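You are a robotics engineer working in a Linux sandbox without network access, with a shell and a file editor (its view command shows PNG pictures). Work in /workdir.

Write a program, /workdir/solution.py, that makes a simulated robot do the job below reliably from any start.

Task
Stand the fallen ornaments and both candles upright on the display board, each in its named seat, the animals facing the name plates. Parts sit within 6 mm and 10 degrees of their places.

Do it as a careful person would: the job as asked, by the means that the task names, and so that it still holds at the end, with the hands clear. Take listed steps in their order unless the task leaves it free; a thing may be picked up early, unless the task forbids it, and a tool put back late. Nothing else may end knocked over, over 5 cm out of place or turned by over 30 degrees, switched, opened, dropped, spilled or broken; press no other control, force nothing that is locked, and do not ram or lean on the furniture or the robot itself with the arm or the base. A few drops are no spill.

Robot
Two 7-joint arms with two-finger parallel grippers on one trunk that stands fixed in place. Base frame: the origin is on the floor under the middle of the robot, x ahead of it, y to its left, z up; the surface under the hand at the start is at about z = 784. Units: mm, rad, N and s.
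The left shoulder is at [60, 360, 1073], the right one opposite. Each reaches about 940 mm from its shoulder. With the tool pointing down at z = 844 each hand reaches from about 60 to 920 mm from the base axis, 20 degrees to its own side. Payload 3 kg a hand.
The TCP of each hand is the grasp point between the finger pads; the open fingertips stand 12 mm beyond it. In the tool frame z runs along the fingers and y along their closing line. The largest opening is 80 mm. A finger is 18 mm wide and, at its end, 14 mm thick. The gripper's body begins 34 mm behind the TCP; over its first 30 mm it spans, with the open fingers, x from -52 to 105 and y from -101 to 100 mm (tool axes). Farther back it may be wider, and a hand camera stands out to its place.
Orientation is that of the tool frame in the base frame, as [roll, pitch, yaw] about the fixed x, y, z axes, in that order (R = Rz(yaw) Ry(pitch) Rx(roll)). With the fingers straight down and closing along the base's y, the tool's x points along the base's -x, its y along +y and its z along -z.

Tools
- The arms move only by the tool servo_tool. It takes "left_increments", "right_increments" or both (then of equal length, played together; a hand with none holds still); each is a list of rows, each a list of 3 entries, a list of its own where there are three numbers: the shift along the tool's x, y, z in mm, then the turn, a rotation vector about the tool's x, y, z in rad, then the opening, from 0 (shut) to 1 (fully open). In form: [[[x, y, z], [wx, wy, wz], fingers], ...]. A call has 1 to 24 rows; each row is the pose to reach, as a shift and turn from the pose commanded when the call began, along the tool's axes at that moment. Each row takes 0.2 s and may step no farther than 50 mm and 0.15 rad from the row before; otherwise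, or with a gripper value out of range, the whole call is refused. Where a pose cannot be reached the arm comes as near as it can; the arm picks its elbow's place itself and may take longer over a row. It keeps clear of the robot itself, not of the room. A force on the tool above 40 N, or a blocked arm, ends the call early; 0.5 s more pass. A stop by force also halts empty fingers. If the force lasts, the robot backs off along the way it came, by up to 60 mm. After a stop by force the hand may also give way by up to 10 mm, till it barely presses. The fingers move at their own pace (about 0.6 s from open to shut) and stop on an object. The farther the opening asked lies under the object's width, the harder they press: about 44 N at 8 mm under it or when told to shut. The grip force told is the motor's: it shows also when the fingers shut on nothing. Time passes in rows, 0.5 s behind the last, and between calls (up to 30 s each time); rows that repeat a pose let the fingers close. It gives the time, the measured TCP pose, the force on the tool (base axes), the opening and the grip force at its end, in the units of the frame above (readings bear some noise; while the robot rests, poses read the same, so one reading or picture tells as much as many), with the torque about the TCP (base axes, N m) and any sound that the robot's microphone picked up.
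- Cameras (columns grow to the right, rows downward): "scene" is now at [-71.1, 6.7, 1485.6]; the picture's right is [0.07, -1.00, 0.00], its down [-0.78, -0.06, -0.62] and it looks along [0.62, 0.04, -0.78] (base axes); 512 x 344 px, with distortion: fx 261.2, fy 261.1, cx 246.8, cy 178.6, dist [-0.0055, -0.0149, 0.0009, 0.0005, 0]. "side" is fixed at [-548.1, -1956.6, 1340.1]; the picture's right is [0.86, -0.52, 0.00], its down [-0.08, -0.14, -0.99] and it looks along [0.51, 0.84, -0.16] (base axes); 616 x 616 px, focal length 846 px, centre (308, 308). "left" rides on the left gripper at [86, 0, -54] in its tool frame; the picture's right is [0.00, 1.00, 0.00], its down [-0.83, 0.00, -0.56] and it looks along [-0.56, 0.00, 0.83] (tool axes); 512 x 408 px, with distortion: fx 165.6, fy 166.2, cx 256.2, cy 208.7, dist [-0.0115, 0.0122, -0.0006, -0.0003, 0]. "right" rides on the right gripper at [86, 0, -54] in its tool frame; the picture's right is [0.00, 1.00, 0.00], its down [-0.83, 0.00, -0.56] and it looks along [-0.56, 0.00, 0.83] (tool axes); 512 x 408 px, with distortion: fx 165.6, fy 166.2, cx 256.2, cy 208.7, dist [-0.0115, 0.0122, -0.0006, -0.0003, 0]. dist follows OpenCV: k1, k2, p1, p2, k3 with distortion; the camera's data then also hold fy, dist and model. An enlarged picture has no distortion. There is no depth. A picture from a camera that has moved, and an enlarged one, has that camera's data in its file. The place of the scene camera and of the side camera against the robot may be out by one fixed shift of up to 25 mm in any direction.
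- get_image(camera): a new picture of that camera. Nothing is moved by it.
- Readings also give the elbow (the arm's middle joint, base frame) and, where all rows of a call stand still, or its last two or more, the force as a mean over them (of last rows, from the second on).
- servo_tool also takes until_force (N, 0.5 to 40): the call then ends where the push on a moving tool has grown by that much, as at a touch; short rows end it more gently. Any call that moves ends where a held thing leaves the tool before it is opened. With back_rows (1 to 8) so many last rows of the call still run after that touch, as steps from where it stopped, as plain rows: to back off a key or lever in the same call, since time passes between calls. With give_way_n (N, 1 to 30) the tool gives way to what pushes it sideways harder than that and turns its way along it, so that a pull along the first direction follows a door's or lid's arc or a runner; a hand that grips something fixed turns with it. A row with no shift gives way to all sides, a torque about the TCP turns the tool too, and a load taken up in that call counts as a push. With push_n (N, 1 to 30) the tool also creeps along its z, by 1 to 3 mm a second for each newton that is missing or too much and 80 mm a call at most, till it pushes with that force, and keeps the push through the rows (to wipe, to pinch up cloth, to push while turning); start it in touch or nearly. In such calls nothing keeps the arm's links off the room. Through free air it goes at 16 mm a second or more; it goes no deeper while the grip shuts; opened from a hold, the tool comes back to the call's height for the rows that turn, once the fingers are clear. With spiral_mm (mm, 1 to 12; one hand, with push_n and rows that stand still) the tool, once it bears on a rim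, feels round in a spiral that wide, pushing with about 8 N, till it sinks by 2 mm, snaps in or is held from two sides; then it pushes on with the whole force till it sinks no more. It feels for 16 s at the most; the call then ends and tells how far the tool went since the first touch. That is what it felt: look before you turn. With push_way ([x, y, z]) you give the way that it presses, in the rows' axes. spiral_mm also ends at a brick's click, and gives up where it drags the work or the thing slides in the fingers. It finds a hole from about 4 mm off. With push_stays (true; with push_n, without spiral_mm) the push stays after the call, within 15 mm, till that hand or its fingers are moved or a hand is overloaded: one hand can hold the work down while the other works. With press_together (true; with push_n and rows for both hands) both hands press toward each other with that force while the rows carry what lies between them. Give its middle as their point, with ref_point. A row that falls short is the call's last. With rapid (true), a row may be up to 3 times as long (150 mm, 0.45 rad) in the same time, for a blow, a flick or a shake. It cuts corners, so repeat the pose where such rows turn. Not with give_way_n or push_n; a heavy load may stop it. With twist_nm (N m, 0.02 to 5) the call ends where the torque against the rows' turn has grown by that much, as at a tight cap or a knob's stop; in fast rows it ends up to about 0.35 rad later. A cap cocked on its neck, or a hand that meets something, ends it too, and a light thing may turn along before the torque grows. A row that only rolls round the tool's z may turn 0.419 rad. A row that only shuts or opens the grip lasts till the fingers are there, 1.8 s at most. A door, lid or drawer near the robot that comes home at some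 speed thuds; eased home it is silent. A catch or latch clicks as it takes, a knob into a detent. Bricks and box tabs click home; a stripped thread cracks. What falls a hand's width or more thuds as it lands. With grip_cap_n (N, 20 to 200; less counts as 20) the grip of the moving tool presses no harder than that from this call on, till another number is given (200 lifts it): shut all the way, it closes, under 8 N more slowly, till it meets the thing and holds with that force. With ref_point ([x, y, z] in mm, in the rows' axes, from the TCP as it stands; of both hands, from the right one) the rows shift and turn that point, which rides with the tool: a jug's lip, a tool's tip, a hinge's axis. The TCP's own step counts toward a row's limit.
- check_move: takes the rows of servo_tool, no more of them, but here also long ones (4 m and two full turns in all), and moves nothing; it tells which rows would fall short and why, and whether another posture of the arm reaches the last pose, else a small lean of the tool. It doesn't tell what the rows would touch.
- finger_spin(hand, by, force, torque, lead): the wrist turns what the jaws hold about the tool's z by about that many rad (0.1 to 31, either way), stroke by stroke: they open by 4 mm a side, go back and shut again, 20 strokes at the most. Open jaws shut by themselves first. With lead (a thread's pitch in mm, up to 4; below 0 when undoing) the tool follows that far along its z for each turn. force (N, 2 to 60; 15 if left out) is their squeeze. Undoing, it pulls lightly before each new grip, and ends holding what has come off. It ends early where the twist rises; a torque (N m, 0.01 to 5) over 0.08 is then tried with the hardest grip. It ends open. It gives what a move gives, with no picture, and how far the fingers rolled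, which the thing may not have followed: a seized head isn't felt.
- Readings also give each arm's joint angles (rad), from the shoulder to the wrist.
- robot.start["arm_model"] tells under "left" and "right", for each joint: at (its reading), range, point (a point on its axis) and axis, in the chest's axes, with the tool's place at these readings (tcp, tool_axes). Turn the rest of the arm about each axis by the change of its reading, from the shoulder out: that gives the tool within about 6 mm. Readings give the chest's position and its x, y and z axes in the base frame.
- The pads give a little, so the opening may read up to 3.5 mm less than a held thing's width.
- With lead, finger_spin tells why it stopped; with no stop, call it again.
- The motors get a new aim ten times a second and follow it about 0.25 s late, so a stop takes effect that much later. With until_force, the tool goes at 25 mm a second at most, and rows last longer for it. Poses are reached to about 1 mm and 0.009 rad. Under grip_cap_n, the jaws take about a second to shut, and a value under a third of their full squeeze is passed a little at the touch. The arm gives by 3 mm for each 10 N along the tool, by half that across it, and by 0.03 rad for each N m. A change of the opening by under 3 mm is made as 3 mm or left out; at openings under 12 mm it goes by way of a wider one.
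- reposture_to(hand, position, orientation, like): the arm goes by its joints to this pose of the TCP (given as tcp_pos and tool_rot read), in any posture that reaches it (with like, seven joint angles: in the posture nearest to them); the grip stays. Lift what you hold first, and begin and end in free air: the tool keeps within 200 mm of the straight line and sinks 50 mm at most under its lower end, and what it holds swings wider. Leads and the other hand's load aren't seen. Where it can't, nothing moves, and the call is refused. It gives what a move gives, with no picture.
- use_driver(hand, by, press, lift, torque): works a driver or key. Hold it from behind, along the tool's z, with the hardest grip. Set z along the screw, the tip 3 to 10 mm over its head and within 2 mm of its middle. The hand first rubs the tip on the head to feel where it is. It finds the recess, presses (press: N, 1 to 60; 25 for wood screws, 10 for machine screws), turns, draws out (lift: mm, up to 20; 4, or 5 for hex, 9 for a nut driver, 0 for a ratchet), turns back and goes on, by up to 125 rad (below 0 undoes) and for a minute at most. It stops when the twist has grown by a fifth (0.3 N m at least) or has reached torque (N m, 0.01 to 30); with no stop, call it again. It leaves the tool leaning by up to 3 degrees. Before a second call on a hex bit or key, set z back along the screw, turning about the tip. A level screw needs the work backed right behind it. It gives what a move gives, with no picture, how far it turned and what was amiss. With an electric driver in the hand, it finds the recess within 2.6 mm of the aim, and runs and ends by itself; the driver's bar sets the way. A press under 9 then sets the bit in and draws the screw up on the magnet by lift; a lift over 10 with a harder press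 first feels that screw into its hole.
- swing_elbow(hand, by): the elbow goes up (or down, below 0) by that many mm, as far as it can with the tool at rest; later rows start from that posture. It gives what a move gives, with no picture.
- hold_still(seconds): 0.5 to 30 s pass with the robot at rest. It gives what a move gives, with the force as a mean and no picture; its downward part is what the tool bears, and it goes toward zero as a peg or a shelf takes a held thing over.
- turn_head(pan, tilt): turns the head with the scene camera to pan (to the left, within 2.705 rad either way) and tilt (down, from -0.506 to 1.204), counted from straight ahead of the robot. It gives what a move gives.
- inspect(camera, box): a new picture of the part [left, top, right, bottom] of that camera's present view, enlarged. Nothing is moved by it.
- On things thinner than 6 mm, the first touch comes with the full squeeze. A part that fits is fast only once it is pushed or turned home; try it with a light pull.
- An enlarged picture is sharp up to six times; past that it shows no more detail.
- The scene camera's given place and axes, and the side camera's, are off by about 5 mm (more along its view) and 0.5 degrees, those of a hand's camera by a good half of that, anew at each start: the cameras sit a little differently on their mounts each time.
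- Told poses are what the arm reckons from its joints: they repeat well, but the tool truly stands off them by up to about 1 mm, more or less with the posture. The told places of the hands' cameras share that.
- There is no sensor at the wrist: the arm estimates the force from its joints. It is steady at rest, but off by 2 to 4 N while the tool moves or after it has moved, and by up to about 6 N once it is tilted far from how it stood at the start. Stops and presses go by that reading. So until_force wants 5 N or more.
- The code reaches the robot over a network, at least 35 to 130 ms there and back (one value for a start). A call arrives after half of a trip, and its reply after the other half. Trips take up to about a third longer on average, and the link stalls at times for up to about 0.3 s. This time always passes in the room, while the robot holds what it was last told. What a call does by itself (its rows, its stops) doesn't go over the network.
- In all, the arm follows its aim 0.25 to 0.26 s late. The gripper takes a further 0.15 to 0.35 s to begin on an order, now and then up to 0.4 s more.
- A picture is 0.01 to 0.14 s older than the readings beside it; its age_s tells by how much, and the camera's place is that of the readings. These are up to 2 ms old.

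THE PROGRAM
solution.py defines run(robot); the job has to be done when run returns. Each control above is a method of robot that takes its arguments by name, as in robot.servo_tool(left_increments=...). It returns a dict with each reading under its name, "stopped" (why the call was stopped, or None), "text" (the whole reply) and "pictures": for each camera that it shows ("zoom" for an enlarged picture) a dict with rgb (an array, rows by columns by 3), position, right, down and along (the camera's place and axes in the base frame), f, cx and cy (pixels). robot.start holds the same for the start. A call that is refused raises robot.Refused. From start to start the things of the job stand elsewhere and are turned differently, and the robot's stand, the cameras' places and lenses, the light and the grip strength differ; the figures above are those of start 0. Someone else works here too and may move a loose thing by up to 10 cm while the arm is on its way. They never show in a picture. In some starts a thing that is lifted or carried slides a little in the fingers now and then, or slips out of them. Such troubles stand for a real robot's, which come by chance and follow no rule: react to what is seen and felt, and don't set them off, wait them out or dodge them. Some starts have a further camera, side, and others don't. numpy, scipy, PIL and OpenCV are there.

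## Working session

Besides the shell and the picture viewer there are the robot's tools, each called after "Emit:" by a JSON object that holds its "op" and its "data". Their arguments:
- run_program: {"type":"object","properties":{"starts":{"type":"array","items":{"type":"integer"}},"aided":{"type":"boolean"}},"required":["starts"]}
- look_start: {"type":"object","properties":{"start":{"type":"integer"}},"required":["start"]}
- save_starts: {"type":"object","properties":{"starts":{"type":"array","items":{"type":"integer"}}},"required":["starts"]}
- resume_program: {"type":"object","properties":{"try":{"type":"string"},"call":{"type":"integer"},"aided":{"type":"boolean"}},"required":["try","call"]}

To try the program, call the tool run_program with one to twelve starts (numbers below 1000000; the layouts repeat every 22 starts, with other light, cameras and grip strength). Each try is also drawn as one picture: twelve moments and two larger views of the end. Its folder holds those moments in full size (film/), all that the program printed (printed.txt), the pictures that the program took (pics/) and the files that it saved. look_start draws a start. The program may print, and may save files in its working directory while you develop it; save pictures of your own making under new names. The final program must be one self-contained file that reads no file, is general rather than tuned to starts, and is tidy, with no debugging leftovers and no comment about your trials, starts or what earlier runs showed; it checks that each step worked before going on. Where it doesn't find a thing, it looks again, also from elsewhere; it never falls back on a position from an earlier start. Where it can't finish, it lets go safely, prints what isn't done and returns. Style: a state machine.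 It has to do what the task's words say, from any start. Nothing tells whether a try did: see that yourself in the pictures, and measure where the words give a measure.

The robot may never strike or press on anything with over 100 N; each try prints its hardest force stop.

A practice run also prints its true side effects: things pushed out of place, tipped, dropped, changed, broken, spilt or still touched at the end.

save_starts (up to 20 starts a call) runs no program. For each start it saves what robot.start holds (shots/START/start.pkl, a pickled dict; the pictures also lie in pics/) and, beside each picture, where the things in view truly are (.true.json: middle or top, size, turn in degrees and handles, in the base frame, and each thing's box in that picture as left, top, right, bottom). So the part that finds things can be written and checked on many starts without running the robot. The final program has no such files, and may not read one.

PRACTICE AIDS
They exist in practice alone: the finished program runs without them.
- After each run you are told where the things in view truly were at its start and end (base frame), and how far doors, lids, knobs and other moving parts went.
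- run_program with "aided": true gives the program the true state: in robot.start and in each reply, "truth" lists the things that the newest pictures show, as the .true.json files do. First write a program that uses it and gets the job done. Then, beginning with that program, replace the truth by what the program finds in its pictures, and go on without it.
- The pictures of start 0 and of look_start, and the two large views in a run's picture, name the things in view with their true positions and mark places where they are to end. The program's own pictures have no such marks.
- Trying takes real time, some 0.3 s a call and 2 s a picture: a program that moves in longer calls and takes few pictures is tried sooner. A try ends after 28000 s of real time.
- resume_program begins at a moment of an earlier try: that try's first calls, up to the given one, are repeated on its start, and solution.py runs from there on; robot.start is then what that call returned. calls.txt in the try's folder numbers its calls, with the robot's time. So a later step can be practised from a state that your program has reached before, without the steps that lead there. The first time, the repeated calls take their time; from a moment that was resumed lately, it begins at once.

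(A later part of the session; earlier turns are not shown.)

```bash
cd /workdir; cat src/10_geometry.py src/30_arm.py src/40_hand.py
```

```text
import itertools
import math

import cv2
import numpy as np
from scipy import ndimage
from scipy.sparse.csgraph import dijkstra
from scipy.spatial.distance import cdist
from scipy.spatial.transform import Rotation


class Trouble(Exception):
    """A step did not work; the state machine recovers and looks again."""


# ------------------------------------------------------------------ geometry

DEG = math.pi / 180
X, Y, Z = np.eye(3)
HANDS = ("left", "right")


def unit(v):
    v = np.asarray(v, float)
    return v / np.linalg.norm(v, axis=-1, keepdims=True)


def turn(axis, degrees):
    return Rotation.from_rotvec(np.asarray(axis, float) * degrees * DEG).as_matrix()


def rotvec(matrix):
    return Rotation.from_matrix(matrix).as_rotvec()


def pose(rotation=None, position=(0, 0, 0)):
    result = np.eye(4)
    if rotation is not None:
        result[:3, :3] = rotation
    result[:3, 3] = position
    return result


def inverse(frame):
    return np.linalg.inv(frame)


def apply(frames, points):
    """Points (n, 3) or one point through one frame or a stack of frames."""
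    points = np.asarray(points, float)
    moved = np.atleast_2d(points) @ np.swapaxes(frames[..., :3, :3], -1, -2) + frames[..., None, :3, 3]
    return moved[..., 0, :] if points.ndim == 1 else moved


def shifted(frame, shift):
    """The frame moved along the base axes."""
    return pose(None, shift) @ frame


def backed(tool, distance):
    """The tool drawn back along its fingers."""
    return tool @ pose(None, (0, 0, -distance))


def twist(change):
    """A small motion from a shift and a rotation vector."""
    return pose(Rotation.from_rotvec(change[3:]).as_matrix(), change[:3])


def difference(a, b, at=(0, 0, 0)):
    """Distance in mm (of the point 'at') and angle in degrees between two frames."""
    angle = np.linalg.norm(rotvec(a[:3, :3].T @ b[:3, :3])) / DEG
    return float(np.linalg.norm(apply(a, at) - apply(b, at))), float(angle)


def between(a, b, count):
    """Frames along the straight way from a to b, without a itself."""
    step = inverse(a) @ b
    change = np.r_[step[:3, 3], rotvec(step[:3, :3])]
    return np.array([a @ twist(change * k / count) for k in range(1, count + 1)])


def tool_pose(position, approach, closing):
    z = unit(approach)
    y = unit(closing - z * np.dot(closing, z))
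    return pose(np.column_stack([np.cross(y, z), y, z]), position)


def hanging(position, yaw=0, lean=0):
    """The tool pointing down, turned about the vertical and leant toward its camera."""
    return pose(turn(Z, yaw) @ turn(Y, 180 - lean), position)


class Boxes:
    """Oriented boxes, each given as (frame, lower corner, upper corner)."""

    def __init__(self, boxes):
        self.boxes = [(frame, np.array(low, float), np.array(high, float)) for frame, low, high in boxes]
        self.axes = np.hstack([frame[:3, :3] for frame, _, _ in self.boxes])
        self.offset = np.hstack([apply(frame, (low + high) / 2) @ frame[:3, :3] for frame, low, high in self.boxes])
        self.half = np.array([(high - low) / 2 for _, low, high in self.boxes])

    def distance(self, points):
        """Signed distance of each point to the nearest box."""
        out = np.abs(points @ self.axes - self.offset).reshape(points.shape[:-1] + self.half.shape) - self.half
        deepest = np.maximum(np.maximum(out[..., 0], out[..., 1]), out[..., 2])
        out = np.maximum(out, 0)
        return (np.sqrt(np.einsum("...i,...i->...", out, out)) + np.minimum(deepest, 0)).min(-1)

    def corners(self):
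        return [apply(frame, list(itertools.product(*zip(low, high)))) for frame, low, high in self.boxes]

    def edge_points(self, spacing):
        points = []
        for frame, low, high in self.boxes:
            counts = np.ceil((high - low) / spacing).astype(int) + 1
            grid = np.array(list(itertools.product(*map(np.linspace, low, high, counts))))
            points.append(apply(frame, grid[((grid == low) | (grid == high)).sum(1) >= 2]))
        return np.vstack(points)

    def moved(self, frame):
        return [(frame @ own, low, high) for own, low, high in self.boxes]


def move_balls(frames, balls):
    centres = apply(frames, balls[:, :3])
    return np.concatenate([centres, np.broadcast_to(balls[:, 3:], centres.shape[:-1] + (1,))], -1)


def ball_gaps(moving, fixed):
    """Least gap between each set of moving balls (n, k, 4) and the fixed balls (m, 4)."""
    flat = moving.reshape(-1, 4)
    gaps = (cdist(flat[:, :3], fixed[:, :3]) - fixed[:, 3]).min(1) - flat[:, 3]
    return gaps.reshape(moving.shape[:2]).min(1)


# ------------------------------------------------------- the robot's own body

OPENING = 80.0
PAD_MIDDLE = 3.0
WRIST_BALLS = np.array([(0, 0, -135, 46), (0, 0, -175, 46), (0, 0, -210, 47), (42, 55, -140, 30),
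                        (42, -55, -140, 30), (0, 80, -120, 16), (0, -80, -120, 16)], float)


class Gripper:
    """The hand's outline in its tool frame, for one opening."""

    known = {}

    def __init__(self, opening):
        half, same = opening / 2, np.eye(4)
        fingers = [(side, low, high) for side in (same, pose(turn(Z, 180))) for low, high in (
            ((-9, half, -7), (9, half + 14, 12)),
            ((-10, half + 5, -15), (10, half + 20, -7)),
            ((-12, half + 6, -34), (12, half + 27, -15)))]
        palm = [(same, (-20, -101, -46), (20, 101, -34))]
        body = [(same, (-25, -102, -114), (25, 102, -46)),
                (same, (-53, -16, -84), (-25, 16, -41)),
                (pose(turn(Y, -34), (90.5, 0, -64.5)), (-12.5, -16, -16), (12.5, 16, 16)),
                (pose(turn(Y, -21), (52, 0, -82)), (-30, -7, -7), (30, 7, 7))]
        self.in_view = Boxes(fingers + palm).corners()
        self.boxes = Boxes(fingers + palm + body)
        self.points = np.pad(self.boxes.edge_points(26), ((0, 0), (0, 1)))
        self.fine_points = np.pad(self.boxes.edge_points(6), ((0, 0), (0, 1)))

    @classmethod
    def at(cls, opening):
        opening = round(float(np.clip(opening, 0, OPENING)))
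        if opening not in cls.known:
            cls.known[opening] = cls(opening)
        return cls.known[opening]


class Obstacles:
    """Boxes and balls that a hand, its arm and its load have to keep clear of."""

    def __init__(self, boxes, balls):
        self.boxes = Boxes(boxes)
        self.balls = np.vstack(list(balls) + [[(0, 0, -1e4, 0)]])

    def near(self, balls, reach=60):
        centres, radii = balls[..., :3].reshape(-1, 3), balls[..., 3:].reshape(-1, 1)
        low, high = (centres - radii).min(0) - reach, (centres + radii).max(0) + reach
        inside = ((self.balls[:, :3] + self.balls[:, 3:] > low) & (self.balls[:, :3] - self.balls[:, 3:] < high)).all(1)
        inside[-1] = True
        return self.balls[inside]

    def ball_gap(self, balls):
        """Clearance of each set of balls (n, k, 4)."""
        to_boxes = (self.boxes.distance(balls[..., :3]) - balls[..., 3]).min(1)
        return np.minimum(to_boxes, ball_gaps(balls, self.near(balls)))

    def hand_gap(self, tools, opening):
        """Clearance of the gripper and its wrist at each tool pose (n, 4, 4)."""
        gripper = Gripper.at(opening)
        points = move_balls(tools, gripper.points)
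        near = self.near(points)
        to_balls = (gripper.boxes.distance(apply(inverse(tools), near[:, :3])) - near[:, 3]).min(1)
        to_boxes = self.boxes.distance(points[..., :3]).min(1)
        return np.minimum(np.minimum(to_balls, to_boxes), self.ball_gap(move_balls(tools, WRIST_BALLS)))


class Arm:
    """Kinematics and rough outline of one arm, from the robot's arm model."""

    REST = np.array([0, -0.3, 0, 2.2, 0, 1.2, -0.4])
    STIFFNESS = np.array([0.05, 0.1, 0.6, 0, 0.1, 0, 0.02])

    def __init__(self, model, chest):
        self.at = np.array(model["at"])
        self.low, self.high = np.array(model["range"]).T
        self.points = apply(chest, model["point"])
        self.axes = unit(model["axis"]) @ chest[:3, :3].T
        self.tool = chest @ pose(Rotation.from_matrix(np.array(model["tool_axes"]).T).as_matrix(), model["tcp"])
        self.cross = np.array([np.cross(np.eye(3), axis) for axis in self.axes])
        self.shoulder = self.points[1]
        self.column = np.array([(*(self.shoulder - Z * drop), radius)
                                for drop, radius in ((0, 125), (110, 70), (190, 75), (270, 100))])
        upper, elbow, wrist = self.points[2], self.points[3], self.points[4]
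        back = self.axes[4] * np.sign(self.axes[4] @ (elbow - wrist))
        inward = -self.axes[5] * np.sign(self.shoulder[1])
        balls = [(2, self.shoulder + (upper - self.shoulder) * t, 66) for t in (0.45, 0.75)]
        balls += [(3, elbow + self.axes[3] * side, 62) for side in (-50, 50)]
        balls += [(4, wrist + back * along + inward * side, radius) for along, side, radius in (
            (330, 0, 62), (270, 0, 60), (215, 15, 60), (165, 60, 50), (115, 82, 44), (65, 88, 46),
            (0, 78, 55), (0, 30, 56), (0, 0, 54))]
        self.link = np.array([link for link, _, _ in balls])
        self.balls = np.array([(*centre, radius) for _, centre, radius in balls])

    def links(self, joints):
        """Motion of each link from the model's posture: (n, 7, 4, 4) for joints (n, 7)."""
        angle = (joints - self.at)[..., None, None]
        steps = np.zeros(joints.shape + (4, 4))
        steps[..., :3, :3] = np.eye(3) + np.sin(angle) * self.cross + (1 - np.cos(angle)) * (self.cross @ self.cross)
        steps[..., :3, 3] = self.points - np.einsum("nkij,kj->nki", steps[..., :3, :3], self.points)
        steps[..., 3, 3] = 1
        for k in range(1, 7):
            steps[:, k] = steps[:, k - 1] @ steps[:, k]
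        return steps

    def outline(self, joints):
        """Tool poses and the balls of the links."""
        links = self.links(joints)
        own = links[:, self.link]
        balls = np.tile(self.balls, (len(joints), 1, 1))
        balls[..., :3] = np.einsum("nkij,kj->nki", own[..., :3, :3], self.balls[:, :3]) + own[..., :3, 3]
        return links[:, 6] @ self.tool, balls

    def refine(self, tools, joints, rounds, relax):
        """Damped least squares from the given joints; returns the joints and which of them arrived."""
        joints = joints.copy()
        for k in range(rounds):
            links = self.links(joints)
            now = links[:, 6] @ self.tool
            error = np.hstack([(tools[:, :3, 3] - now[:, :3, 3]) / 300,
                               rotvec(tools[:, :3, :3] @ np.swapaxes(now[:, :3, :3], 1, 2))])
            axes = np.einsum("nkij,kj->nki", links[..., :3, :3], self.axes)
            points = np.einsum("nkij,kj->nki", links[..., :3, :3], self.points) + links[..., :3, 3]
            jacobian = np.concatenate([np.cross(axes, now[:, None, :3, 3] - points) / 300, axes], 2)
            pull = np.zeros_like(joints)
            if relax and k < rounds - 6:
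                pull = 0.6 * self.STIFFNESS * (self.REST - joints)
                pull += np.maximum(0, self.low + 0.4 - joints) - np.maximum(0, joints - self.high + 0.4)
            rest = error - np.einsum("nki,nk->ni", jacobian, pull)
            solved = np.linalg.solve(np.swapaxes(jacobian, 1, 2) @ jacobian + 1e-3 * np.eye(6), rest[..., None])
            step = pull + (jacobian @ solved)[..., 0]
            step *= np.minimum(1, 0.5 / np.maximum(np.abs(step).max(1, keepdims=True), 1e-9))
            joints = np.clip(joints + step, self.low + 0.08, self.high - 0.08)
        return joints, np.linalg.norm(error, axis=1) < 0.003

    def postures(self, tools):
        """Several postures for each tool pose (n, k, 7) and their costs (n, k), infinite where there is none."""
        seeds = np.array([(0, 0.1, 0, 2.0, q5, 1.2, q7) for q5 in (-1.2, 1.2) for q7 in (-2.6, -0.8, 1.0)])
        seeds = np.tile(seeds, (len(tools), 1, 1))
        wrist = apply(tools, (0, 0, -200)) - self.shoulder
        seeds[..., 0] = np.arctan2(wrist[:, 1], wrist[:, 0])[:, None] * self.axes[0, 2]
        joints, found = self.refine(np.repeat(tools, seeds.shape[1], 0), seeds.reshape(-1, 7), 32, True)
        return joints.reshape(seeds.shape), np.where(found, self.awkwardness(joints), np.inf).reshape(seeds.shape[:2])

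    def awkwardness(self, joints):
        slack = np.minimum(joints - self.low, self.high - joints)
        stretched = np.maximum(0, 0.9 - joints[..., 3])
        return ((self.STIFFNESS * (joints - self.REST) ** 2).sum(-1)
                + 20 * (np.maximum(0, 0.4 - slack) ** 2).sum(-1) + 20 * stretched ** 2)

    def follow(self, joints, tools):
        """Joints along a run of tool poses, or None where the arm cannot follow."""
        path, found = self.refine(tools, np.tile(joints, (len(tools), 1)), 14, False)
        return path if found.all() else None


# -------------------------------------------------------------------- motion

TRAVEL_MARGIN = 22.0
TOUCH_N = 7.0
GRIP_N = 35.0


class Hand:
    """One arm with its gripper: readings, planned travel and guarded straight moves."""

    def __init__(self, cell, name):
        start = cell.robot.start
        self.cell, self.name = cell, name
        self.arm = Arm(start["arm_model"][name], pose(np.array(start["chest axes"]).T, start["chest position"]))
        self.fingers = min(1.0, start[name + "_width"] / OPENING)
        self.load = None
        self.load_pose = None
        self.random = np.random.default_rng(0)

    def reading(self, key):
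        return self.cell.readings[f"{self.name}_{key}"]

    @property
    def tool(self):
        return pose(Rotation.from_euler("xyz", self.reading("tool_rot")).as_matrix(), self.reading("tcp_pos"))

    @property
    def joints(self):
        return np.array(self.reading("joint angles"))

    @property
    def width(self):
        return self.reading("width")

    @property
    def other(self):
        return self.cell.hands[HANDS[1 - HANDS.index(self.name)]]

    def load_balls(self):
        return move_balls(self.load_pose, self.load.shape.balls) if self.load else None

    def solid(self, joints=None, opening=None, gripper=True):
        """Boxes and balls of this arm, as an obstacle to the other one."""
        tools, links = self.arm.outline((self.joints if joints is None else joints)[None])
        balls = [links[0], self.arm.column, move_balls(tools[0], WRIST_BALLS)]
        if not gripper:
            return [], balls
        if self.load:
            balls.append(move_balls(tools[0], self.load_balls()))
        return Gripper.at(self.width if opening is None else opening).boxes.moved(tools[0]), balls

    def gap(self, joints, obstacles, opening, load=None):
        """Clearance of the whole arm and of a load (balls in the tool frame) at each posture."""
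        tools, links = self.arm.outline(joints)
        gap = np.minimum(obstacles.hand_gap(tools, opening), obstacles.ball_gap(links))
        gap = np.minimum(gap, ball_gaps(move_balls(tools, Gripper.at(opening).points[::3]), self.arm.column))
        if load is not None:
            load = move_balls(tools, load)
            own = [ball_gaps(one[None], np.vstack([arm[:-4], self.arm.column]))[0] for one, arm in zip(load, links)]
            gap = np.minimum(gap, np.minimum(obstacles.ball_gap(load), own))
        return gap

    def way_free(self, a, b, obstacles, margin):
        joints = np.linspace(a, b, int(np.abs(b - a).max() / 0.045) + 2)
        load = self.load_balls()
        return all(self.gap(part, obstacles, self.width, load).min() >= margin
                   for part in (joints[2::5], joints) if len(part))

    def find_way(self, goal, obstacles):
        """Postures to pass on a clear way to the goal: a lazily checked road map."""
        start, load = self.joints, self.load_balls()
        ends = self.gap(np.array([start, goal]), obstacles, self.width, load)
        margin = min(TRAVEL_MARGIN, ends.min() - 0.25 * abs(ends.min()) - 1)
        if self.way_free(start, goal, obstacles, margin):
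            return [goal]
        tools = self.arm.outline(np.array([start, goal]))[0]
        raised = np.array([shifted(tool, shift) for tool in tools for shift in (
            (0, 0, 60), (0, 0, 140), (-80, 0, 60), (-160, 0, 140), (0, 0, 260))])
        raised, found = self.arm.refine(raised, np.repeat([start, goal], 5, 0), 14, False)
        for count, spread in ((60, 0.2), (160, 0.4), (300, 0.7)):
            mix = self.random.random((count, 1))
            nodes = start + (goal - start) * mix + self.random.normal(0, spread, (count, 7))
            nodes[:, 1] -= self.random.random(count) * 0.5
            nodes = np.vstack([raised[found], np.clip(nodes, self.arm.low + 0.15, self.arm.high - 0.15)])
            nodes = np.vstack([start, goal, nodes[self.gap(nodes, obstacles, self.width, load) > margin + 3]])
            height = self.arm.outline(nodes)[0][:, 2, 3]
            length = cdist(*[nodes * (1.5, 1.5, 1, 1.2, 0.7, 0.7, 0.4)] * 2) + 0.25
            length += np.maximum(height[:, None], height[None]) / 1000 - height.min() / 1000
            checked = set()
            for _ in range(120):
                total, before = dijkstra(length, indices=0, return_predecessors=True)
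                if not np.isfinite(total[1]):
                    break
                way = [1]
                while way[0] != 0:
                    way.insert(0, before[way[0]])
                for a, b in zip(way, way[1:]):
                    if (a, b) not in checked and not self.way_free(nodes[a], nodes[b], obstacles, margin):
                        length[a, b] = length[b, a] = 0
                        break
                    checked.add((a, b))
                else:
                    return list(nodes[way[1:]])
        raise Trouble(f"no clear way for the {self.name} hand")

    def hops(self, a, b):
        """Splits a way in joint space until the tool stays near the straight line of each piece."""
        places = self.arm.outline(np.linspace(a, b, 11))[0][:, :3, 3]
        astray = np.linalg.norm(places - np.linspace(places[0], places[-1], 11), axis=1).max()
        if astray < 130 and places[:, 2].min() > places[[0, -1], 2].min() - 30:
            return [b]
        return self.hops(a, (a + b) / 2) + self.hops((a + b) / 2, b)

    def travel(self, goal, tool=None, obstacles=None):
        """Goes through free air to a posture."""
        way = [self.joints] + self.find_way(goal, obstacles or self.cell.obstacles(self))
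        stops = [hop for a, b in zip(way, way[1:]) for hop in self.hops(a, b)]
        tools = self.arm.outline(np.array(stops))[0]
        if tool is not None:
            tools[-1] = tool
        for joints, target in zip(stops, tools):
            reply = self.cell.call("reposture_to", hand=self.name, position=target[:3, 3].tolist(), like=joints.tolist(),
                                   orientation=Rotation.from_matrix(target[:3, :3]).as_euler("xyz").tolist())
            self.check(reply)
            if difference(self.tool, target)[0] > 8:
                raise Trouble(f"the {self.name} hand did not arrive")

    def check(self, reply):
        if self.load and self.width < 0.5 * self.load.shape.least_width:
            raise Trouble(f"the {self.load.name} slipped out of the {self.name} hand")
        if reply["stopped"]:
            raise Trouble(reply["stopped"])

    def line(self, target, step=25.0, touch=None):
        """Moves straight to the target. With touch (N) it ends at a touch, and then returns True."""
        options = {"until_force": touch} if touch else {}
        while True:
            change = inverse(self.tool) @ target
            shift, spin = change[:3, 3], rotvec(change[:3, :3])
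            count = max(1, math.ceil(max(np.linalg.norm(shift) / step, np.linalg.norm(spin) / 0.1)))
            rows = [[(shift * k / count).tolist(), (spin * k / count).tolist(), self.fingers]
                    for k in range(1, min(count, 24) + 1)]
            reply = self.cell.call("servo_tool", **{self.name + "_increments": rows}, **options)
            if touch and "as much as was asked" in (reply["stopped"] or ""):
                self.check({"stopped": None})
                return True
            self.check(reply)
            if count <= 24:
                break
        distance, angle = difference(self.tool, target)
        if distance > 6 or angle > 3:
            raise Trouble(f"the {self.name} hand fell short")
        return False

    def settle(self, target):
        """Moves straight to the target and takes out the error that remains."""
        for _ in range(3):
            distance, angle = difference(self.tool, target)
            if distance < 0.35 and angle < 0.25:
                break
            self.line(target)

    def open(self, opening):
        self.fingers = float(np.clip(opening / OPENING, 0, 1))
        for _ in range(3):
            if abs(self.width - self.fingers * OPENING) > 2:
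                self.cell.call("servo_tool", **{self.name + "_increments": [[[0, 0, 0], [0, 0, 0], self.fingers]]})

    def shut(self):
        self.fingers = 0.0
        for _ in range(3):
            self.cell.call("servo_tool", grip_cap_n=GRIP_N, **{self.name + "_increments": [[[0, 0, 0], [0, 0, 0], 0.0]]})
            if self.reading("gripper_force") > 0.5 * GRIP_N:
                break
        return self.width
```

```bash
cd /workdir; cat tools/fitlib.py tools/shapes0.py tools/cam.py tools/ba.py tools/grid.py; cat dev/base.py
```

```text
import sys; sys.path.insert(0,'/workdir/tools')
from cam import *
from scipy import ndimage as ndi
from scipy.optimize import least_squares
def expand(spec):
    """-> spheres (n,4), part index, colours, and linear map from the free parameters"""
    S=[];I=[];C=[];M=[];k=0
    for col,mode,sp in spec:
        if mode<2: groups=[[np.diag([1,s,1,1.])] for s in ((1,-1) if mode else (1,))]
        elif mode==2: groups=[[np.array([[math.cos(a),0,0,0],[math.sin(a),0,0,0],[0,0,1,0],[0,0,0,1]]) for a in np.arange(32)*np.pi/16]]
        else: groups=[[np.array([[a,0,0,0],[b,0,0,0],[0,0,1,0],[0,0,0,1.]]) for a in(-1,1) for b in(-1,1)]]
        for g in groups:
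            for A in g:
                for j,s in enumerate(sp): S.append(A@np.array(s,float)); I.append(len(C)); M.append((k+j,A))
            C.append(col)
        k+=len(sp)
    L=np.zeros((len(S),4,4*k))
    for i,(j,A) in enumerate(M): L[i,:,4*j:4*j+4]=A
    return np.array(S),np.array(I),C,L
ANG=np.arange(64)*np.pi/32; DIRS=np.c_[np.cos(ANG),np.sin(ANG)]
def support(c,r):
    a=c[:,:2]@DIRS.T; z=c[:,2:3]; r=r[:,None]
    return (a*z+r*np.sqrt(np.maximum(a*a+z*z-r*r,0)))/(z*z-r*r)
def outline(S,I,Tc,step=2.0,hide=()):
    """Tc: body->camera. returns xy (normalised), 2d normal, plane normal m (camera), spheres a,b, weight t, part"""
    c=apply(Tc,S[:,:3]); rho=support(c,S[:,3]); out=[]; hull=[]
    for p in range(I.max()+1):
        idx=np.flatnonzero(I==p); j=idx[rho[idx].argmax(0)]; h=rho[j,np.arange(64)]; hull.append(h)
        m=np.c_[DIRS,-h]/np.sqrt(1+h*h)[:,None]; P=c[j]+m*S[j,3:]; xy=P[:,:2]/P[:,2:]
        d=np.roll(xy,-1,0)-xy; L=np.linalg.norm(d,axis=1)*P[:,2]; cum=np.r_[0,np.cumsum(L)]
        s=np.arange(step/2,cum[-1],step); k=np.searchsorted(cum,s)-1; t=(s-cum[k])/L[k]; k2=(k+1)%64
        Q=P[k]*(1-t[:,None])+P[k2]*t[:,None]; n=np.c_[d[k,1],-d[k,0]]; n/=np.linalg.norm(n,axis=1)[:,None]
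        out.append(np.c_[Q,n,j[k],j[k2],t,np.full(len(t),p)])
    o=np.vstack(out); xy=o[:,:2]/o[:,2:3]; dd=((xy@DIRS.T)[:,None]-np.array(hull)[None]).max(2)*o[:,2:3]
    dd[np.arange(len(o)),o[:,8].astype(int)]=9; keep=dd.min(1)>-0.05
    for H in hide:
        if H[:,2].min()>8: keep&=((xy@DIRS.T)-support(H,np.full(len(H),1.5)).max(0)).max(1)>0
    return o[keep]
def feat(p):
    if 'feat' not in p:
        l=np.log(cv2.GaussianBlur(p['rgb'].astype(np.float32),(0,0),0.8)+12)
        p['feat']=np.dstack([l.mean(2),2.5*(l[...,0]-l[...,1]),2*(l[...,2]-l[...,1])])
    return p['feat']
def fingers(p):
    out=[]; Ci=inv(camT(p))
    for T,w in ((p['TL'],p['wl']),(p['TR'],p['wr'])):
        for s in(-1,1):
            for box in ([(9,0,-6),(9,0,12),(9,14,12),(10,14,-6)],[(10,8,-4),(10,14,-4),(12,26,-22),(12,8,-22),(12,26,-36),(12,8,-36)]):
                out.append(apply(Ci@T,[(a*x,s*(w/2+y),z) for x,y,z in box for a in(-1,1)]))
        B=apply(Ci@T,[(a*24,b*101,z) for a in(-1,1) for b in(-1,1) for z in(-34,-40 if np.linalg.norm(T[:3,3]-p['position'])<110 else -110)]); out.append(B)
    return out
def search(p,o,rng):
    xy=o[:,:2]/o[:,2:3]; n=o[:,3:5]; z=o[:,2]; s=np.arange(-rng-1,rng+1.01,.2)
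    uv=(xy[:,None]+n[:,None]*(s[None,:,None]/z[:,None,None]))*p['f']+[p['cx']-.5,p['cy']-.5]
    F=cv2.remap(feat(p),uv[...,0].astype(np.float32),uv[...,1].astype(np.float32),cv2.INTER_LINEAR)
    G=np.linalg.norm(ndi.gaussian_filter1d(F,2,axis=1,order=1),axis=2)*5; j=(G*np.exp(-.5*(s/rng)**2))[:,5:-5].argmax(1)+5; r=np.arange(len(o))
    a,b,c=G[r,j-1],G[r,j],G[r,j+1]; off=s[j]+np.clip(.5*(a-c)/np.minimum(a-2*b+c,-1e-9),-1,1)*.2
    H,W=p['rgb'].shape[:2]; ok=(uv.min((1,2))>1)&(uv[...,0].max(1)<W-2)&(uv[...,1].max(1)<H-2)
    return off,np.minimum(b/.15,1)*ok*(abs(off)<rng-.05)
def refine(spec,groups,ranges=(4,3,3,2,2,1.5,1.5,1.2,1.2),shape=True,prior=.6,free=None):
    """groups: list of dict(T=pose, views=[...], w=6 prior weights)"""
    S0,I,C,L=expand(spec); n=L.shape[2]; x=np.zeros(n)
    fixed=np.zeros(n); k=0
    for col,mode,sp in spec:
        for s in sp:
            if s[1]==0 and (free is None): fixed[k+1]=100
            if mode>=2: fixed[k+1]=100
            k+=4
    for g in groups: g.setdefault('T0',g['T'].copy())
    for it,rng in enumerate(ranges):
        S=S0+L@x; A=[];B=[];N=n+6*len(groups); stats=[]
        for gi,g in enumerate(groups):
            for p in g['views']:
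                Tc=inv(camT(p))@g['T']; o=outline(S,I,Tc,1.5,fingers(p))
                if len(o)<5: continue
                off,w=search(p,o,rng); h=(o[:,:2]/o[:,2:3]*o[:,3:5]).sum(1); k=np.sqrt(1+h*h)
                m=np.c_[o[:,3:5],-h]/k[:,None]@Tc[:3,:3]; Q=apply(inv(Tc),o[:,:3]); res=off/k
                J=np.zeros((len(o),N)); J[:,n+6*gi:n+6*gi+6]=np.c_[m,np.cross(Q,m)/50]
                if shape and it>=2:
                    m4=np.c_[m,np.ones(len(m))]; t=o[:,7:8]
                    J[:,:n]=(1-t)*np.einsum('ni,nij->nj',m4,L[o[:,5].astype(int)])+t*np.einsum('ni,nij->nj',m4,L[o[:,6].astype(int)])
                w=np.sqrt(w/(1+(res/(.35*rng))**2)); A.append(J*w[:,None]); B.append(res*w); stats.append(np.median(abs(res[w>0])) if (w>0).any() else -1)
            e=inv(g['T'])@g['T0']; J=np.zeros((6,N)); w=np.array(g.get('w',[.5]*6),float); J[:,n+6*gi:n+6*gi+6]=np.diag(w); A.append(J); B.append(w*np.r_[e[:3,3],rotvec(e[:3,:3])*50])
        J=np.zeros((n,N)); J[:,:n]=np.diag(prior+fixed); A.append(J); B.append(-x*(prior+fixed))
        d=np.linalg.lstsq(np.vstack(A),np.concatenate(B),rcond=None)[0]; x+=d[:n]
        for gi,g in enumerate(groups): e=d[n+6*gi:n+6*gi+6]; g['T']=g['T']@pose(rot(e[3:]/50),e[:3])
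    out=[];k=0
    for col,mode,sp in spec:
        out.append((col,mode,[tuple(round(float(v),1) for v in np.array(s)+x[k+4*j:k+4*j+4]) for j,s in enumerate(sp)])); k+=4*len(sp)
    return out,np.round(stats,2)
def overlay(spec,T,p,size=300):
    S,I,C,L=expand(spec); o=outline(S,I,inv(camT(p))@T,1.5,fingers(p)); uv=o[:,:2]/o[:,2:3]*p['f']+[p['cx']-.5,p['cy']-.5]
    if not len(uv): return np.zeros((size,size,3),np.uint8)
    c=(uv.min(0)+uv.max(0))/2; k=size/(np.ptp(uv,axis=0).max()*1.2); M=np.array([[k,0,size/2-k*c[0]],[0,k,size/2-k*c[1]]])
    im=cv2.warpAffine(p['rgb'][:,:,::-1].copy(),M,(size,size),flags=cv2.INTER_CUBIC); im=cv2.convertScaleAbs(im,alpha=110/max(im.mean(),40))
    for u in uv@M[:,:2].T+M[:,2]: cv2.circle(im,tuple((u*8).astype(int)),5,(255,0,255),-1,cv2.LINE_AA,3)
    return im
# draft shapes: part = (colour, mirrored, [spheres]); 'round' parts are bodies of revolution, 'square' parts have four corners
SH={
'lion':[('ochre',0,[(-28,0,37.5,11.5),(10,0,38.5,13),(-35,0,40,4)]),('brown',0,[(23.5,0,45.5,15.5)]),('ochre',0,[(36,0,47,9),(46,0,42,4.7)]),
        ('ochre',1,[(-30,10,29,6),(-29,10,4.3,4.3)]),('ochre',1,[(14,10,30,6),(14,10,4.3,4.3)]),('ochre',0,[(-37,0,42,2.2),(-48,0,22,2.2)])],
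'panda':[('white',0,[(-28,0,35,15),(-6,0,35.5,16)]),('black',0,[(7,0,35,17)]),('white',0,[(30,0,41,12.5),(39,0,38,6),(24,0,40,11)]),('black',1,[(29,8.5,53,3.8)]),
        ('black',1,[(-33,10,24,7.5),(-33,10,6.3,6.3)]),('black',1,[(6,10,28,8),(6,10,6.3,6.3)]),('black',0,[(-24,0,28,10),(0,0,28,10)])],
'rhino':[('slate',0,[(-30,0,37,17),(7,0,37.5,18.5)]),('slate',0,[(20,0,37,14),(41,0,29,9)]),('slate',0,[(44,0,35,3),(51,0,49,1)]),('slate',1,[(24,7,51,2.5)]),
        ('slate',1,[(-33,11,31,8.5),(-33,11,6,6)]),('slate',1,[(7,11,31,8.5),(7,11,6,6)]),('slate',0,[(-45,0,42,1.5),(-49,0,28,1.5)])],
'tiger':[('orange',0,[(-32,0,41,12),(10,0,37,14)]),('orange',1,[(14,6,50,7),(15,9,33,7)]),('orange',0,[(25,0,38,13),(42,0,40,11.5)]),('orange',0,[(49,0,41,13.5),(62,0,35,6)]),('orange',1,[(41,12,57,3.5),(44,8,50,4)]),
        ('orange',1,[(15,9,33,6.5),(20,9,5,4.5)]),('orange',1,[(20,9,4.2,4.2),(25,9,3.3,3.3)]),
        ('orange',0,[(-34,8,38,10),(-27,10,21,6)]),('orange',0,[(-27,10,21,5),(-34,10,14,4),(-33,10,4,4)]),('orange',0,[(-33,10,4,4),(-27,10,3.3,3.3)]),
        ('orange',0,[(-34,-8,38,10),(-30,-10,22,6)]),('orange',0,[(-30,-10,22,5),(-40,-10,14,4),(-38,-10,4,4)]),('orange',0,[(-38,-10,4,4),(-32,-10,3.3,3.3)]),
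        ('orange',0,[(-44,0,45,3),(-51,0,38,3)]),('orange',0,[(-51,0,38,3),(-57,0,18,2.6)]),('orange',0,[(-57,0,18,2.6),(-68,0,14,2)])],
'candle':[('gold',2,[(22.5,0,2,2),(24.5,0,61,1)])],
'spray':[('green',3,[(15,0,3,3),(15,0,32,3)]),('white',3,[(15,0,32,3),(15,0,87,3)]),('grey',2,[(9,0,88,1),(9,0,106,2)])],
'pot':[('chalk',3,[(25,0,3,3),(36,0,85,3)])],
}
import sys; sys.path.insert(0,'/workdir/dev'); sys.path.insert(0,'/workdir/tools')
from base import *
from grid import grid
def camT(p): 
    R=np.array([p['right'],p['down'],p['along']]).T; u,_,vt=np.linalg.svd(R); return pose(u@vt,p['position'])
def proj(p,P):
    c=apply(inv(camT(p)),np.atleast_2d(P)); x=c[:,0]/c[:,2]; y=c[:,1]/c[:,2]
    if 'dist' in p:
        k1,k2,p1,p2,k3=p['dist']; r=x*x+y*y; s=1+k1*r+k2*r*r+k3*r**3
        x,y=x*s+2*p1*x*y+p2*(r+2*x*x),y*s+p1*(r+2*y*y)+2*p2*x*y
    return np.c_[p['cx']+p['f']*x,p['cy']+p.get('fy',p['f'])*y]
def rect(p,O,a,b,na,nb,res):
    g=np.asarray(O,float)+np.arange(na)[None,:,None]*res*np.asarray(a,float)+np.arange(nb)[:,None,None]*res*np.asarray(b,float)
    uv=proj(p,g.reshape(-1,3)).astype(np.float32).reshape(nb,na,2)-0.5
    return cv2.remap(p['rgb'][:,:,::-1].copy(),uv[...,0],uv[...,1],cv2.INTER_CUBIC)
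def ruler(im,a0,b0,res,step,sa=1,sb=1,col=(0,255,255)):
    o=im.copy()
    for v in range(-2000,2000,step):
        x=int(round((v-a0)*sa/res)); y=int(round((v-b0)*sb/res))
        if 0<=x<im.shape[1]: cv2.line(o,(x,0),(x,im.shape[0]),col,1); cv2.putText(im,str(v),(x+1,10),0,0.33,col,1)
        if 0<=y<im.shape[0]: cv2.line(o,(0,y),(im.shape[1],y),col,1); cv2.putText(im,str(v),(1,y-1),0,0.33,col,1)
    return cv2.addWeighted(im,0.75,o,0.25,0)
CAL0={'left':np.array([1.59,-0.22,-0.77,-0.39,-0.19,1.81]),'right':np.array([2.05,2.16,-3.94,-0.18,-0.73,1.35])}
def load(run,cal=CAL0):
    sh=pickle.load(open(f'/workdir/runs/{run}/shots.pkl','rb'))
    for p in sh:
        if p['cam'] in cal:
            c=cal[p['cam']]; T=camT(p)@pose(rot(c[3:]/300),c[:3]); p.update(position=T[:3,3],right=T[:3,0],down=T[:3,1],along=T[:3,2])
    return sh
import sys,json; sys.path.insert(0,'tools')
from cam import *
from scipy.optimize import least_squares
from scipy import ndimage as ndi
sh=[s for s in pickle.load(open(sys.argv[1]+'/shots.pkl','rb')) if s['tag']=='board' and s['cam']!='scene']
by=-35
S0=np.array([[10,287,40,40],[10,205,56,37],[10,122,58,40],[10,38,54,54],[10,-45,54,54],[10,-125,57,32],[10,-201,87,34],[10,-295,60,60]],float)
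def edges(S,pl,depth):
    P=[];N=[];K=[]
    for i,(x,y,a,b) in enumerate(S):
        t=np.linspace(-.35,.35,6)
        for (cx,cy,w,h,k) in ((pl[0],y,pl[1],pl[2],0),(x,y,a,b,1),(x,y,a,b,2)):
            z=-depth if k==2 else 0
            if k and i in(3,4):
                an=np.arange(24)*np.pi/12; n=np.c_[np.cos(an),np.sin(an),0*an]; P+=list(n*a/2+[cx,cy,z]);N+=list(n);K+=[k]*24
            else:
                for s in(-1,1):
                    P+=[[cx+s*w/2,cy+u*h,z] for u in t];N+=[[s,0,0]]*6
                    P+=[[cx+u*w,cy+s*h/2,z] for u in t];N+=[[0,s,0]]*6;K+=[k]*12
    return np.array(P,float),np.array(N,float),np.array(K)
def unpack(x):
    cal={'left':x[:6],'right':x[6:12]}; B=pose(rot(x[15:18]/300),np.array([518,by,801])+x[12:15]); S=S0+x[18:50].reshape(8,4); pl=np.array([-52,18,68])+x[50:53]
    per=x[54:].reshape(-1,6)
    return cal,B,S,pl,8+x[53],per
def pj(p,C,P):
    c=apply(inv(C),P); return np.c_[p['cx']+p['f']*c[:,0]/c[:,2],p['cy']+p['f']*c[:,1]/c[:,2]],c[:,2]
def cam(p,cal,e): c=cal[p['cam']]+e; return camT(p)@pose(rot(c[3:]/300),c[:3])
x=np.zeros(54+6*len(sh))
for rng in (7,4,2,1.5,1.5):
    cal,B,S,pl,dp,per=unpack(x); P,N,K=edges(S,pl,dp); obs=[]
    for p,e in zip(sh,per):
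        C=cam(p,cal,e); W=apply(B,P); Nw=N@B[:3,:3].T; uv,z=pj(p,C,W); u2,_=pj(p,C,W+np.cross([0,0,1],Nw)); u3,_=pj(p,C,W+Nw)
        t=u2-uv; n=np.c_[t[:,1],-t[:,0]]/np.linalg.norm(t,axis=1)[:,None]; n*=np.sign(((u3-uv)*n).sum(1))[:,None]
        im=cv2.GaussianBlur(p['rgb'].astype(np.float32),(0,0),0.8)+4
        lum=im[...,1]/100; red=np.log(im[...,0]/im[...,1])*2
        view=unit(np.ones(3)); v=C[:3,3]-W; slope=(v*Nw).sum(1)/v[:,2]
        s=np.linspace(-rng,rng,41); sc=((u3-uv)*n).sum(1); q=uv[:,None]+n[:,None]*(s[None,:,None]*sc[:,None,None])-.5
        g=lambda f:np.gradient(ndi.map_coordinates(f,[q[...,1],q[...,0]],order=1,mode='nearest'),s,axis=1)
        G=np.where((K==0)[:,None],-g(lum),np.where(((K==1)&(slope<-.15))[:,None],g(np.log(lum)),g(red)))
        j=G[:,1:-1].argmax(1)+1; r=np.arange(len(P)); a,b_,c=G[r,j-1],G[r,j],G[r,j+1]
        off=s[j]+np.clip(.5*(a-c)/(a-2*b_+c-1e-9),-1,1)*(s[1]-s[0])
        ok=(q.min((1,2))>1)&(q[...,0].max(1)<510)&(q[...,1].max(1)<p['rgb'].shape[0]-2)&(b_>0.1)&(j>1)&(j<39)&((K==0)|((K==1)&((slope>0.05)|((slope<-.3)&(rng<3))))|((K==2)&(slope<-.4)&(rng<5)))
        obs.append((ok,(uv+n*(off*sc)[:,None])[ok],n[ok],z[ok]/p['f']))
    def res(x,pr=True):
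        cal,B,S,pl,dp,per=unpack(x); P,N,K=edges(S,pl,dp); W=apply(B,P); out=[]
        for p,e,(ok,t,n,k) in zip(sh,per,obs): out.append(((pj(p,cam(p,cal,e),W[ok])[0]-t)*n).sum(1)*k)
        if not pr: return out
        return np.concatenate(out+[x[:12]*.03,x[12:18]*[1,1,1,1,1,1],x[18:54]*.05,x[54:]*.5])
    x=least_squares(res,x,loss='soft_l1',f_scale=.3).x
    print(rng,[ (len(r),round(float(np.median(abs(r))),2)) for r in res(x,False)])
np.set_printoptions(precision=2,suppress=True,linewidth=150)
cal,B,S,pl,dp,per=unpack(x);print(cal,x[12:18]);print(S);print(pl,dp);print(per)
import sys,cv2,numpy as np,pickle
def grid(ims,cols,out,cell=None,labels=None):
    H=max(i.shape[0] for i in ims);W=max(i.shape[1] for i in ims)
    if cell: 
        k=cell/W; ims=[cv2.resize(i,None,fx=k,fy=k,interpolation=cv2.INTER_AREA if k<1 else cv2.INTER_CUBIC) for i in ims];H=max(i.shape[0] for i in ims);W=max(i.shape[1] for i in ims)
    rows=-(-len(ims)//cols);G=np.zeros((rows*H,cols*W,3),np.uint8)
    for k,i in enumerate(ims):
        y,x=k//cols*H,k%cols*W;G[y:y+i.shape[0],x:x+i.shape[1]]=i
        cv2.putText(G,str(labels[k] if labels else k),(x+3,y+15),0,0.5,(0,255,255),1)
    cv2.imwrite(out,G)
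if __name__=='__main__':
    sh=pickle.load(open(sys.argv[1]+'/shots.pkl','rb'))
    idx=eval(sys.argv[4]) if len(sys.argv)>4 else range(len(sh))
    grid([sh[i]['rgb'][:,:,::-1] for i in idx],int(sys.argv[2]),'viz/m.png',int(sys.argv[3]),[f"{i} {sh[i].get('tag','')}" for i in idx])
import math, pickle, time, os
import numpy as np, cv2
from scipy.spatial.transform import Rotation as Rot
def rot(v): return Rot.from_rotvec(np.asarray(v,float)).as_matrix()
def rotvec(R): return Rot.from_matrix(R).as_rotvec()
def pose(R=None,p=None):
    T=np.eye(4)
    if R is not None: T[:3,:3]=R
    if p is not None: T[:3,3]=p
    return T
def inv(T): return pose(T[:3,:3].T,-T[:3,:3].T@T[:3,3])
def apply(T,P): return np.asarray(P,float)@T[:3,:3].T+T[:3,3]
def unit(v): v=np.asarray(v,float); return v/np.linalg.norm(v)
D=math.pi/180
DOWN=np.diag([-1.,1,-1])
def tool(p,yaw=0,lean=0,roll=0):
    """lean>0: hand tilts toward the camera side"""
    return pose(rot([0,0,yaw*D])@DOWN@rot([0,-lean*D,0])@rot([roll*D,0,0]),p)
class Bot:
    def __init__(s,robot):
        s.r=robot; s.last=robot.start; s.grip={h:min(1,robot.start[h+'_width']/80) for h in('left','right')}; s.shots=[]
    def upd(s,r):
        if 'left_tcp_pos' in r: s.last=r
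        return r
    def T(s,h): return pose(Rot.from_euler('xyz',s.last[h+'_tool_rot']).as_matrix(),s.last[h+'_tcp_pos'])
    def q(s,h): return np.array(s.last[h+'_joint angles'])
    def move(s,h,T,grip=None,step=40,turn=0.13,**kw):
        if grip is not None: s.grip[h]=grip
        for _ in range(6):
            Dl=inv(s.T(h))@T; v=rotvec(Dl[:3,:3]); p=Dl[:3,3]
            n=max(1,int(math.ceil(max(np.linalg.norm(p)/step,np.linalg.norm(v)/turn))))
            rows=[[(p*k/n).tolist(),(v*k/n).tolist(),s.grip[h]] for k in range(1,min(n,24)+1)]
            r=s.upd(s.r.servo_tool(**{h+'_increments':rows},**kw))
            if r['stopped']: print('STOP',h,r['stopped'],r[h+'_tcp_pos']); return r
            if n<=24: break
        e=inv(s.T(h))@T
        if np.linalg.norm(e[:3,3])>3 or np.linalg.norm(rotvec(e[:3,:3]))>0.03: print('OFF',h,e[:3,3].round(1),rotvec(e[:3,:3]).round(3),r['text'].split('head pan')[1][16:300])
        return r
    def fingers(s,h,g,**kw):
        s.grip[h]=g
        return s.upd(s.r.servo_tool(**{h+'_increments':[[[0,0,0],[0,0,0],g]]},**kw))
    def campose(s,h):
        Tc=pose(np.array([[0,1,0],[-.827,0,-.562],[-.562,0,.827]]).T,[86,0,-54]); return s.T(h)@Tc
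    def shot(s,cam,at=None,half=80,tag=''):
        if at is None:
            r=s.r.get_image(camera=cam); p=r['pictures'][cam]
        else:
            p0=s.r.start['pictures'][cam]
            C=s.campose(cam) if cam in('left','right') else pose(np.array([p0['right'],p0['down'],p0['along']]).T,p0['position'])
            c=apply(inv(C),at); u=p0['cx']+p0['f']*c[0]/c[2]; v=p0['cy']+p0['f']*c[1]/c[2]; w=max(p0['f']*half/c[2],34)
            H,W=p0['rgb'].shape[:2]
            box=[max(0,u-w),max(0,v-w),min(W,u+w),min(H,v+w)]
            r=s.r.inspect(camera=cam,box=[int(round(b)) for b in box]); p=r['pictures']['zoom']
        p=dict(p,cam=cam,tag=tag,TL=s.T('left'),TR=s.T('right'),wl=s.last['left_width'],wr=s.last['right_width'],truth=r.get('truth'))
        s.shots.append(p); return p
    def save(s): pickle.dump(s.shots,open('shots.pkl','wb'))
np.set_printoptions(precision=2,suppress=True,linewidth=200)
def log(*a): print(*a,file=open('log.txt','a'))
```

```bash
cd /workdir; python3 - <<'E'
import pickle,numpy as np
np.set_printoptions(precision=1,suppress=True,linewidth=150)
S,P=pickle.load(open('tools/shapes1.pkl','rb'))
for k,v in S.items():
    print(k)
    for p in v: print('  ',p[0],p[1],np.round(np.array(p[2]),1).tolist())
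from scipy.spatial.transform import Rotation as R
for k,v in P.items():
    for T in v: print(k,T[:3,3],R.from_matrix(T[:3,:3]).as_euler('xyz',degrees=True))
E
cat shots/0/pics/000_scene.true.json 2>/dev/null | head -c 3000; ls shots/0 shots/0/pics
```

```text
lion
   ochre 0 [[-26.9, 0.0, 37.3, 10.8], [9.7, 0.0, 38.1, 13.6], [-35.1, 0.0, 39.8, 4.0]]
   brown 0 [[23.6, -0.0, 45.4, 15.6]]
   ochre 0 [[35.7, -0.0, 46.5, 9.1], [45.9, -0.0, 42.3, 4.8]]
   ochre 1 [[-28.8, 9.9, 29.1, 5.4], [-28.4, 9.8, 4.8, 3.9]]
   ochre 1 [[13.7, 9.6, 30.0, 5.4], [13.7, 9.2, 4.7, 3.9]]
   ochre 0 [[-37.8, -0.0, 42.3, 1.5], [-48.8, -0.0, 21.8, 2.5]]
panda
   white 0 [[-28.5, 0.0, 35.0, 15.4], [-5.8, 0.0, 35.9, 16.2]]
   black 0 [[6.3, -0.0, 35.4, 16.8]]
   white 0 [[28.8, 0.0, 40.4, 12.9], [39.3, 0.0, 37.3, 6.3], [24.0, 0.0, 40.0, 11.0]]
   black 1 [[28.6, 8.1, 53.1, 3.3]]
   black 1 [[-32.0, 9.4, 23.9, 6.8], [-32.4, 9.2, 6.6, 5.4]]
   black 1 [[6.5, 9.6, 28.0, 7.5], [6.1, 9.8, 6.1, 5.2]]
   black 0 [[-24.0, -0.0, 28.2, 9.8], [-0.0, -0.0, 28.2, 9.7]]
rhino
   slate 0 [[-29.7, 0.0, 36.9, 16.2], [6.6, 0.0, 37.1, 17.3]]
   slate 0 [[19.3, 0.0, 36.5, 12.6], [41.6, -0.0, 28.8, 7.4]]
   slate 0 [[44.3, -0.0, 34.9, 3.4], [50.3, -0.0, 48.7, 0.9]]
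   slate 1 [[23.7, 6.5, 50.7, 1.8]]
   slate 1 [[-32.4, 11.0, 30.6, 8.5], [-32.6, 11.3, 7.1, 5.7]]
   slate 1 [[7.4, 10.9, 31.0, 8.6], [7.5, 11.0, 6.8, 5.8]]
   slate 0 [[-45.6, -0.0, 42.2, 2.0], [-49.7, -0.0, 28.3, 1.8]]
tiger
   orange 0 [[-32.1, -0.0, 40.2, 12.5], [10.0, 0.0, 37.4, 14.0]]
   orange 1 [[15.7, 5.1, 50.6, 6.9], [15.0, 9.0, 33.0, 7.0]]
   orange 0 [[24.8, 0.0, 38.5, 13.5], [41.7, 0.0, 40.7, 10.3]]
   orange 0 [[49.5, 0.0, 41.4, 13.4], [62.0, -0.0, 35.2, 6.2]]
   orange 1 [[41.6, 12.2, 56.3, 3.4], [44.2, 8.0, 50.0, 3.6]]
   orange 1 [[14.7, 9.0, 32.9, 6.7], [19.3, 8.8, 5.0, 3.7]]
   orange 1 [[19.7, 8.6, 4.0, 4.1], [24.3, 8.3, 3.0, 2.8]]
   orange 0 [[-33.1, 7.6, 38.0, 8.9], [-26.3, 9.3, 21.1, 5.8]]
   orange 0 [[-26.9, 10.0, 20.9, 4.5], [-33.9, 9.5, 13.9, 3.5], [-33.4, 10.2, 3.8, 4.5]]
   orange 0 [[-33.0, 9.9, 3.8, 4.2], [-26.7, 9.5, 2.8, 4.0]]
   orange 0 [[-33.7, -8.2, 37.9, 10.4], [-30.3, -9.6, 22.7, 5.5]]
   orange 0 [[-30.4, -9.8, 22.2, 4.4], [-39.7, -10.7, 13.9, 3.3], [-38.4, -10.0, 3.9, 3.9]]
   orange 0 [[-38.3, -9.7, 4.1, 4.1], [-31.8, -10.1, 3.7, 3.0]]
   orange 0 [[-44.0, -0.0, 44.9, 2.8], [-51.1, 0.0, 38.2, 2.7]]
   orange 0 [[-51.0, -0.0, 38.0, 2.4], [-57.7, 0.0, 18.3, 2.4]]
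   orange 0 [[-57.3, 0.0, 17.7, 2.1], [-68.5, 0.0, 13.2, 2.2]]
spray
   green 3 [[15.7, 0.0, 4.0, 1.9], [15.0, -0.0, 32.0, 2.8]]
   white 3 [[15.0, 0.0, 32.0, 3.2], [14.9, 0.0, 86.7, 3.1]]
   grey 2 [[9.2, 0.0, 88.0, 1.2], [9.4, 0.0, 105.5, 2.1]]
candle
   gold 2 [[22.3, -0.0, 2.3, 1.3], [25.2, -0.0, 60.8, 0.3]]
pot
   chalk 3 [[22.9, 0.0, 2.2, 4.6], [34.2, 0.0, 85.7, 2.8]]
lion [677.7 197.8 800.5] [-85.6  -0.9   6.9]
panda [677.1 -27.1 813.9] [-104.8   -1.7   -0.8]
rhino [676.8 -92.8 822.2] [-119.3   -6.  -169.9]
tiger [ 847.3 -163.7  799.7] [ 88.2   0.3 159.3]
spray [625.2 111.3 804.6] [-89.4   2.6 -83.7]
candle [794.6 -38.3 784.4] [0.2 1.3 0.4]
candle [803.6 121.8 807.6] [-87.8   0.3 -79.7]
pot [ 623.1 -248.3  812.3] [ -3.   84.3 -17.7]
{"time_s": 0.0, "things": [{"name": "room spray bottle", "centre": [678.0, 117.0, 806.0], "size": [36.0, 36.0, 108.0], "yaw": -84.0, "tilt": 90, "foot_top_z": [788.0, 824.0], "box": [221, 125, 232, 150]}, {"name": "toy panda", "centre": [678.0, 1.0, 807.0], "size": [89.0, 36.0, 57.0], "yaw": -1.0, "tilt": 103, "foot_top_z": [780.0, 833.0], "box": [250, 130, 265, 148]}, {"name": "toy rhino", "centre": [680.0, -116.0, 809.0], "size": [103.0, 40.0, 55.0], "yaw": -170.0, "tilt": 119, "foot_top_z": [772.0, 845.0], "box": [279, 128, 296, 149]}, {"name": "gold candle", "centre": [834.0, 128.0, 809.0], "size": [51.0, 51.0, 62.0], "yaw": -79.0, "tilt": 89, "foot_top_z": [780.0, 837.0], "box": [222, 102, 235, 120]}, {"name": "gold candle", "centre": [795.0, -38.0, 815.0], "size": [51.0, 51.0, 62.0], "yaw": -87.0, "tilt": 0, "foot_top_z": [784.0, 846.0], "box": [262, 107, 275, 127]}, {"name": "toy lion", "centre": [674.0, 228.0, 803.0], "size": [102.0, 34.0, 62.0], "yaw": 7.0, "tilt": 85, "foot_top_z": [783.0, 824.0], "box": [191, 127, 207, 146]},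 {"name": "toy tiger", "centre": [858.0, -136.0, 801.0], "size": [140.0, 35.0, 60.0], "yaw": 158.0, "tilt": 87, "foot_top_z": [782.0, 820.0], "box": [281, 103, 301, 122]}, {"name": "artificial flower pot", "centre": [763.0, -325.0, 877.0], "size": [278.0, 215.0, 326.0], "yaw": -104.0, "tilt": 84, "foot_top_z": [752.0, 1001.0], "box": [306, 79, 392, 157]}, {"name": "lighter trigger", "centre": [472.0, 793.0, 794.0], "handles": [[472.0, 789.0, 794.0]], "moves": "slides", "axis": [0.0, 1.0, 0.0], "now": -0.0, "shut_open": [0.0, 7.0]}, {"name": "gas lighter", "centre": [475.0, 762.0, 794.0], "size": [235.0, 43.0, 20.0], "yaw": -90.0, "tilt": 0, "foot_top_z": [784.0, 804.0], "box": [6, 163, 73, 175]}, {"name": "candle snuffer", "centre": [537.0, 608.0, 802.0], "size": [204.0, 27.0, 36.0], "yaw": -88.0, "tilt": 0, "foot_top_z": [784.0, 820.0], "box": [61, 155, 117, 165]}, {"name": "display board", "centre": [518.0, -35.0, 792.0], "size": [680.0, 130.0, 17.0], "yaw": -90.0, "tilt": 0, "foot_top_z": [784.0, 801.0], "box": [164, 153, 370, 195]}, {"name": "sponge", "centre": [615.0, 760.0, 800.0], "corners": [[651.0, 720.0, 787.0], [639.0, 808.0, 787.0], [579.0, 800.0, 801.0], [592.0, 711.0, 813.0]], "top_z": 816.0, "box": [41, 133, 75, 151]}]}shots/0:
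pics
start.pkl

shots/0/pics:
000_left.json
000_left.png
000_left.true.json
000_right.json
000_right.png
000_right.true.json
000_scene.json
000_scene.png
000_scene.true.json
000_side.json
000_side.png
000_side.true.json
```

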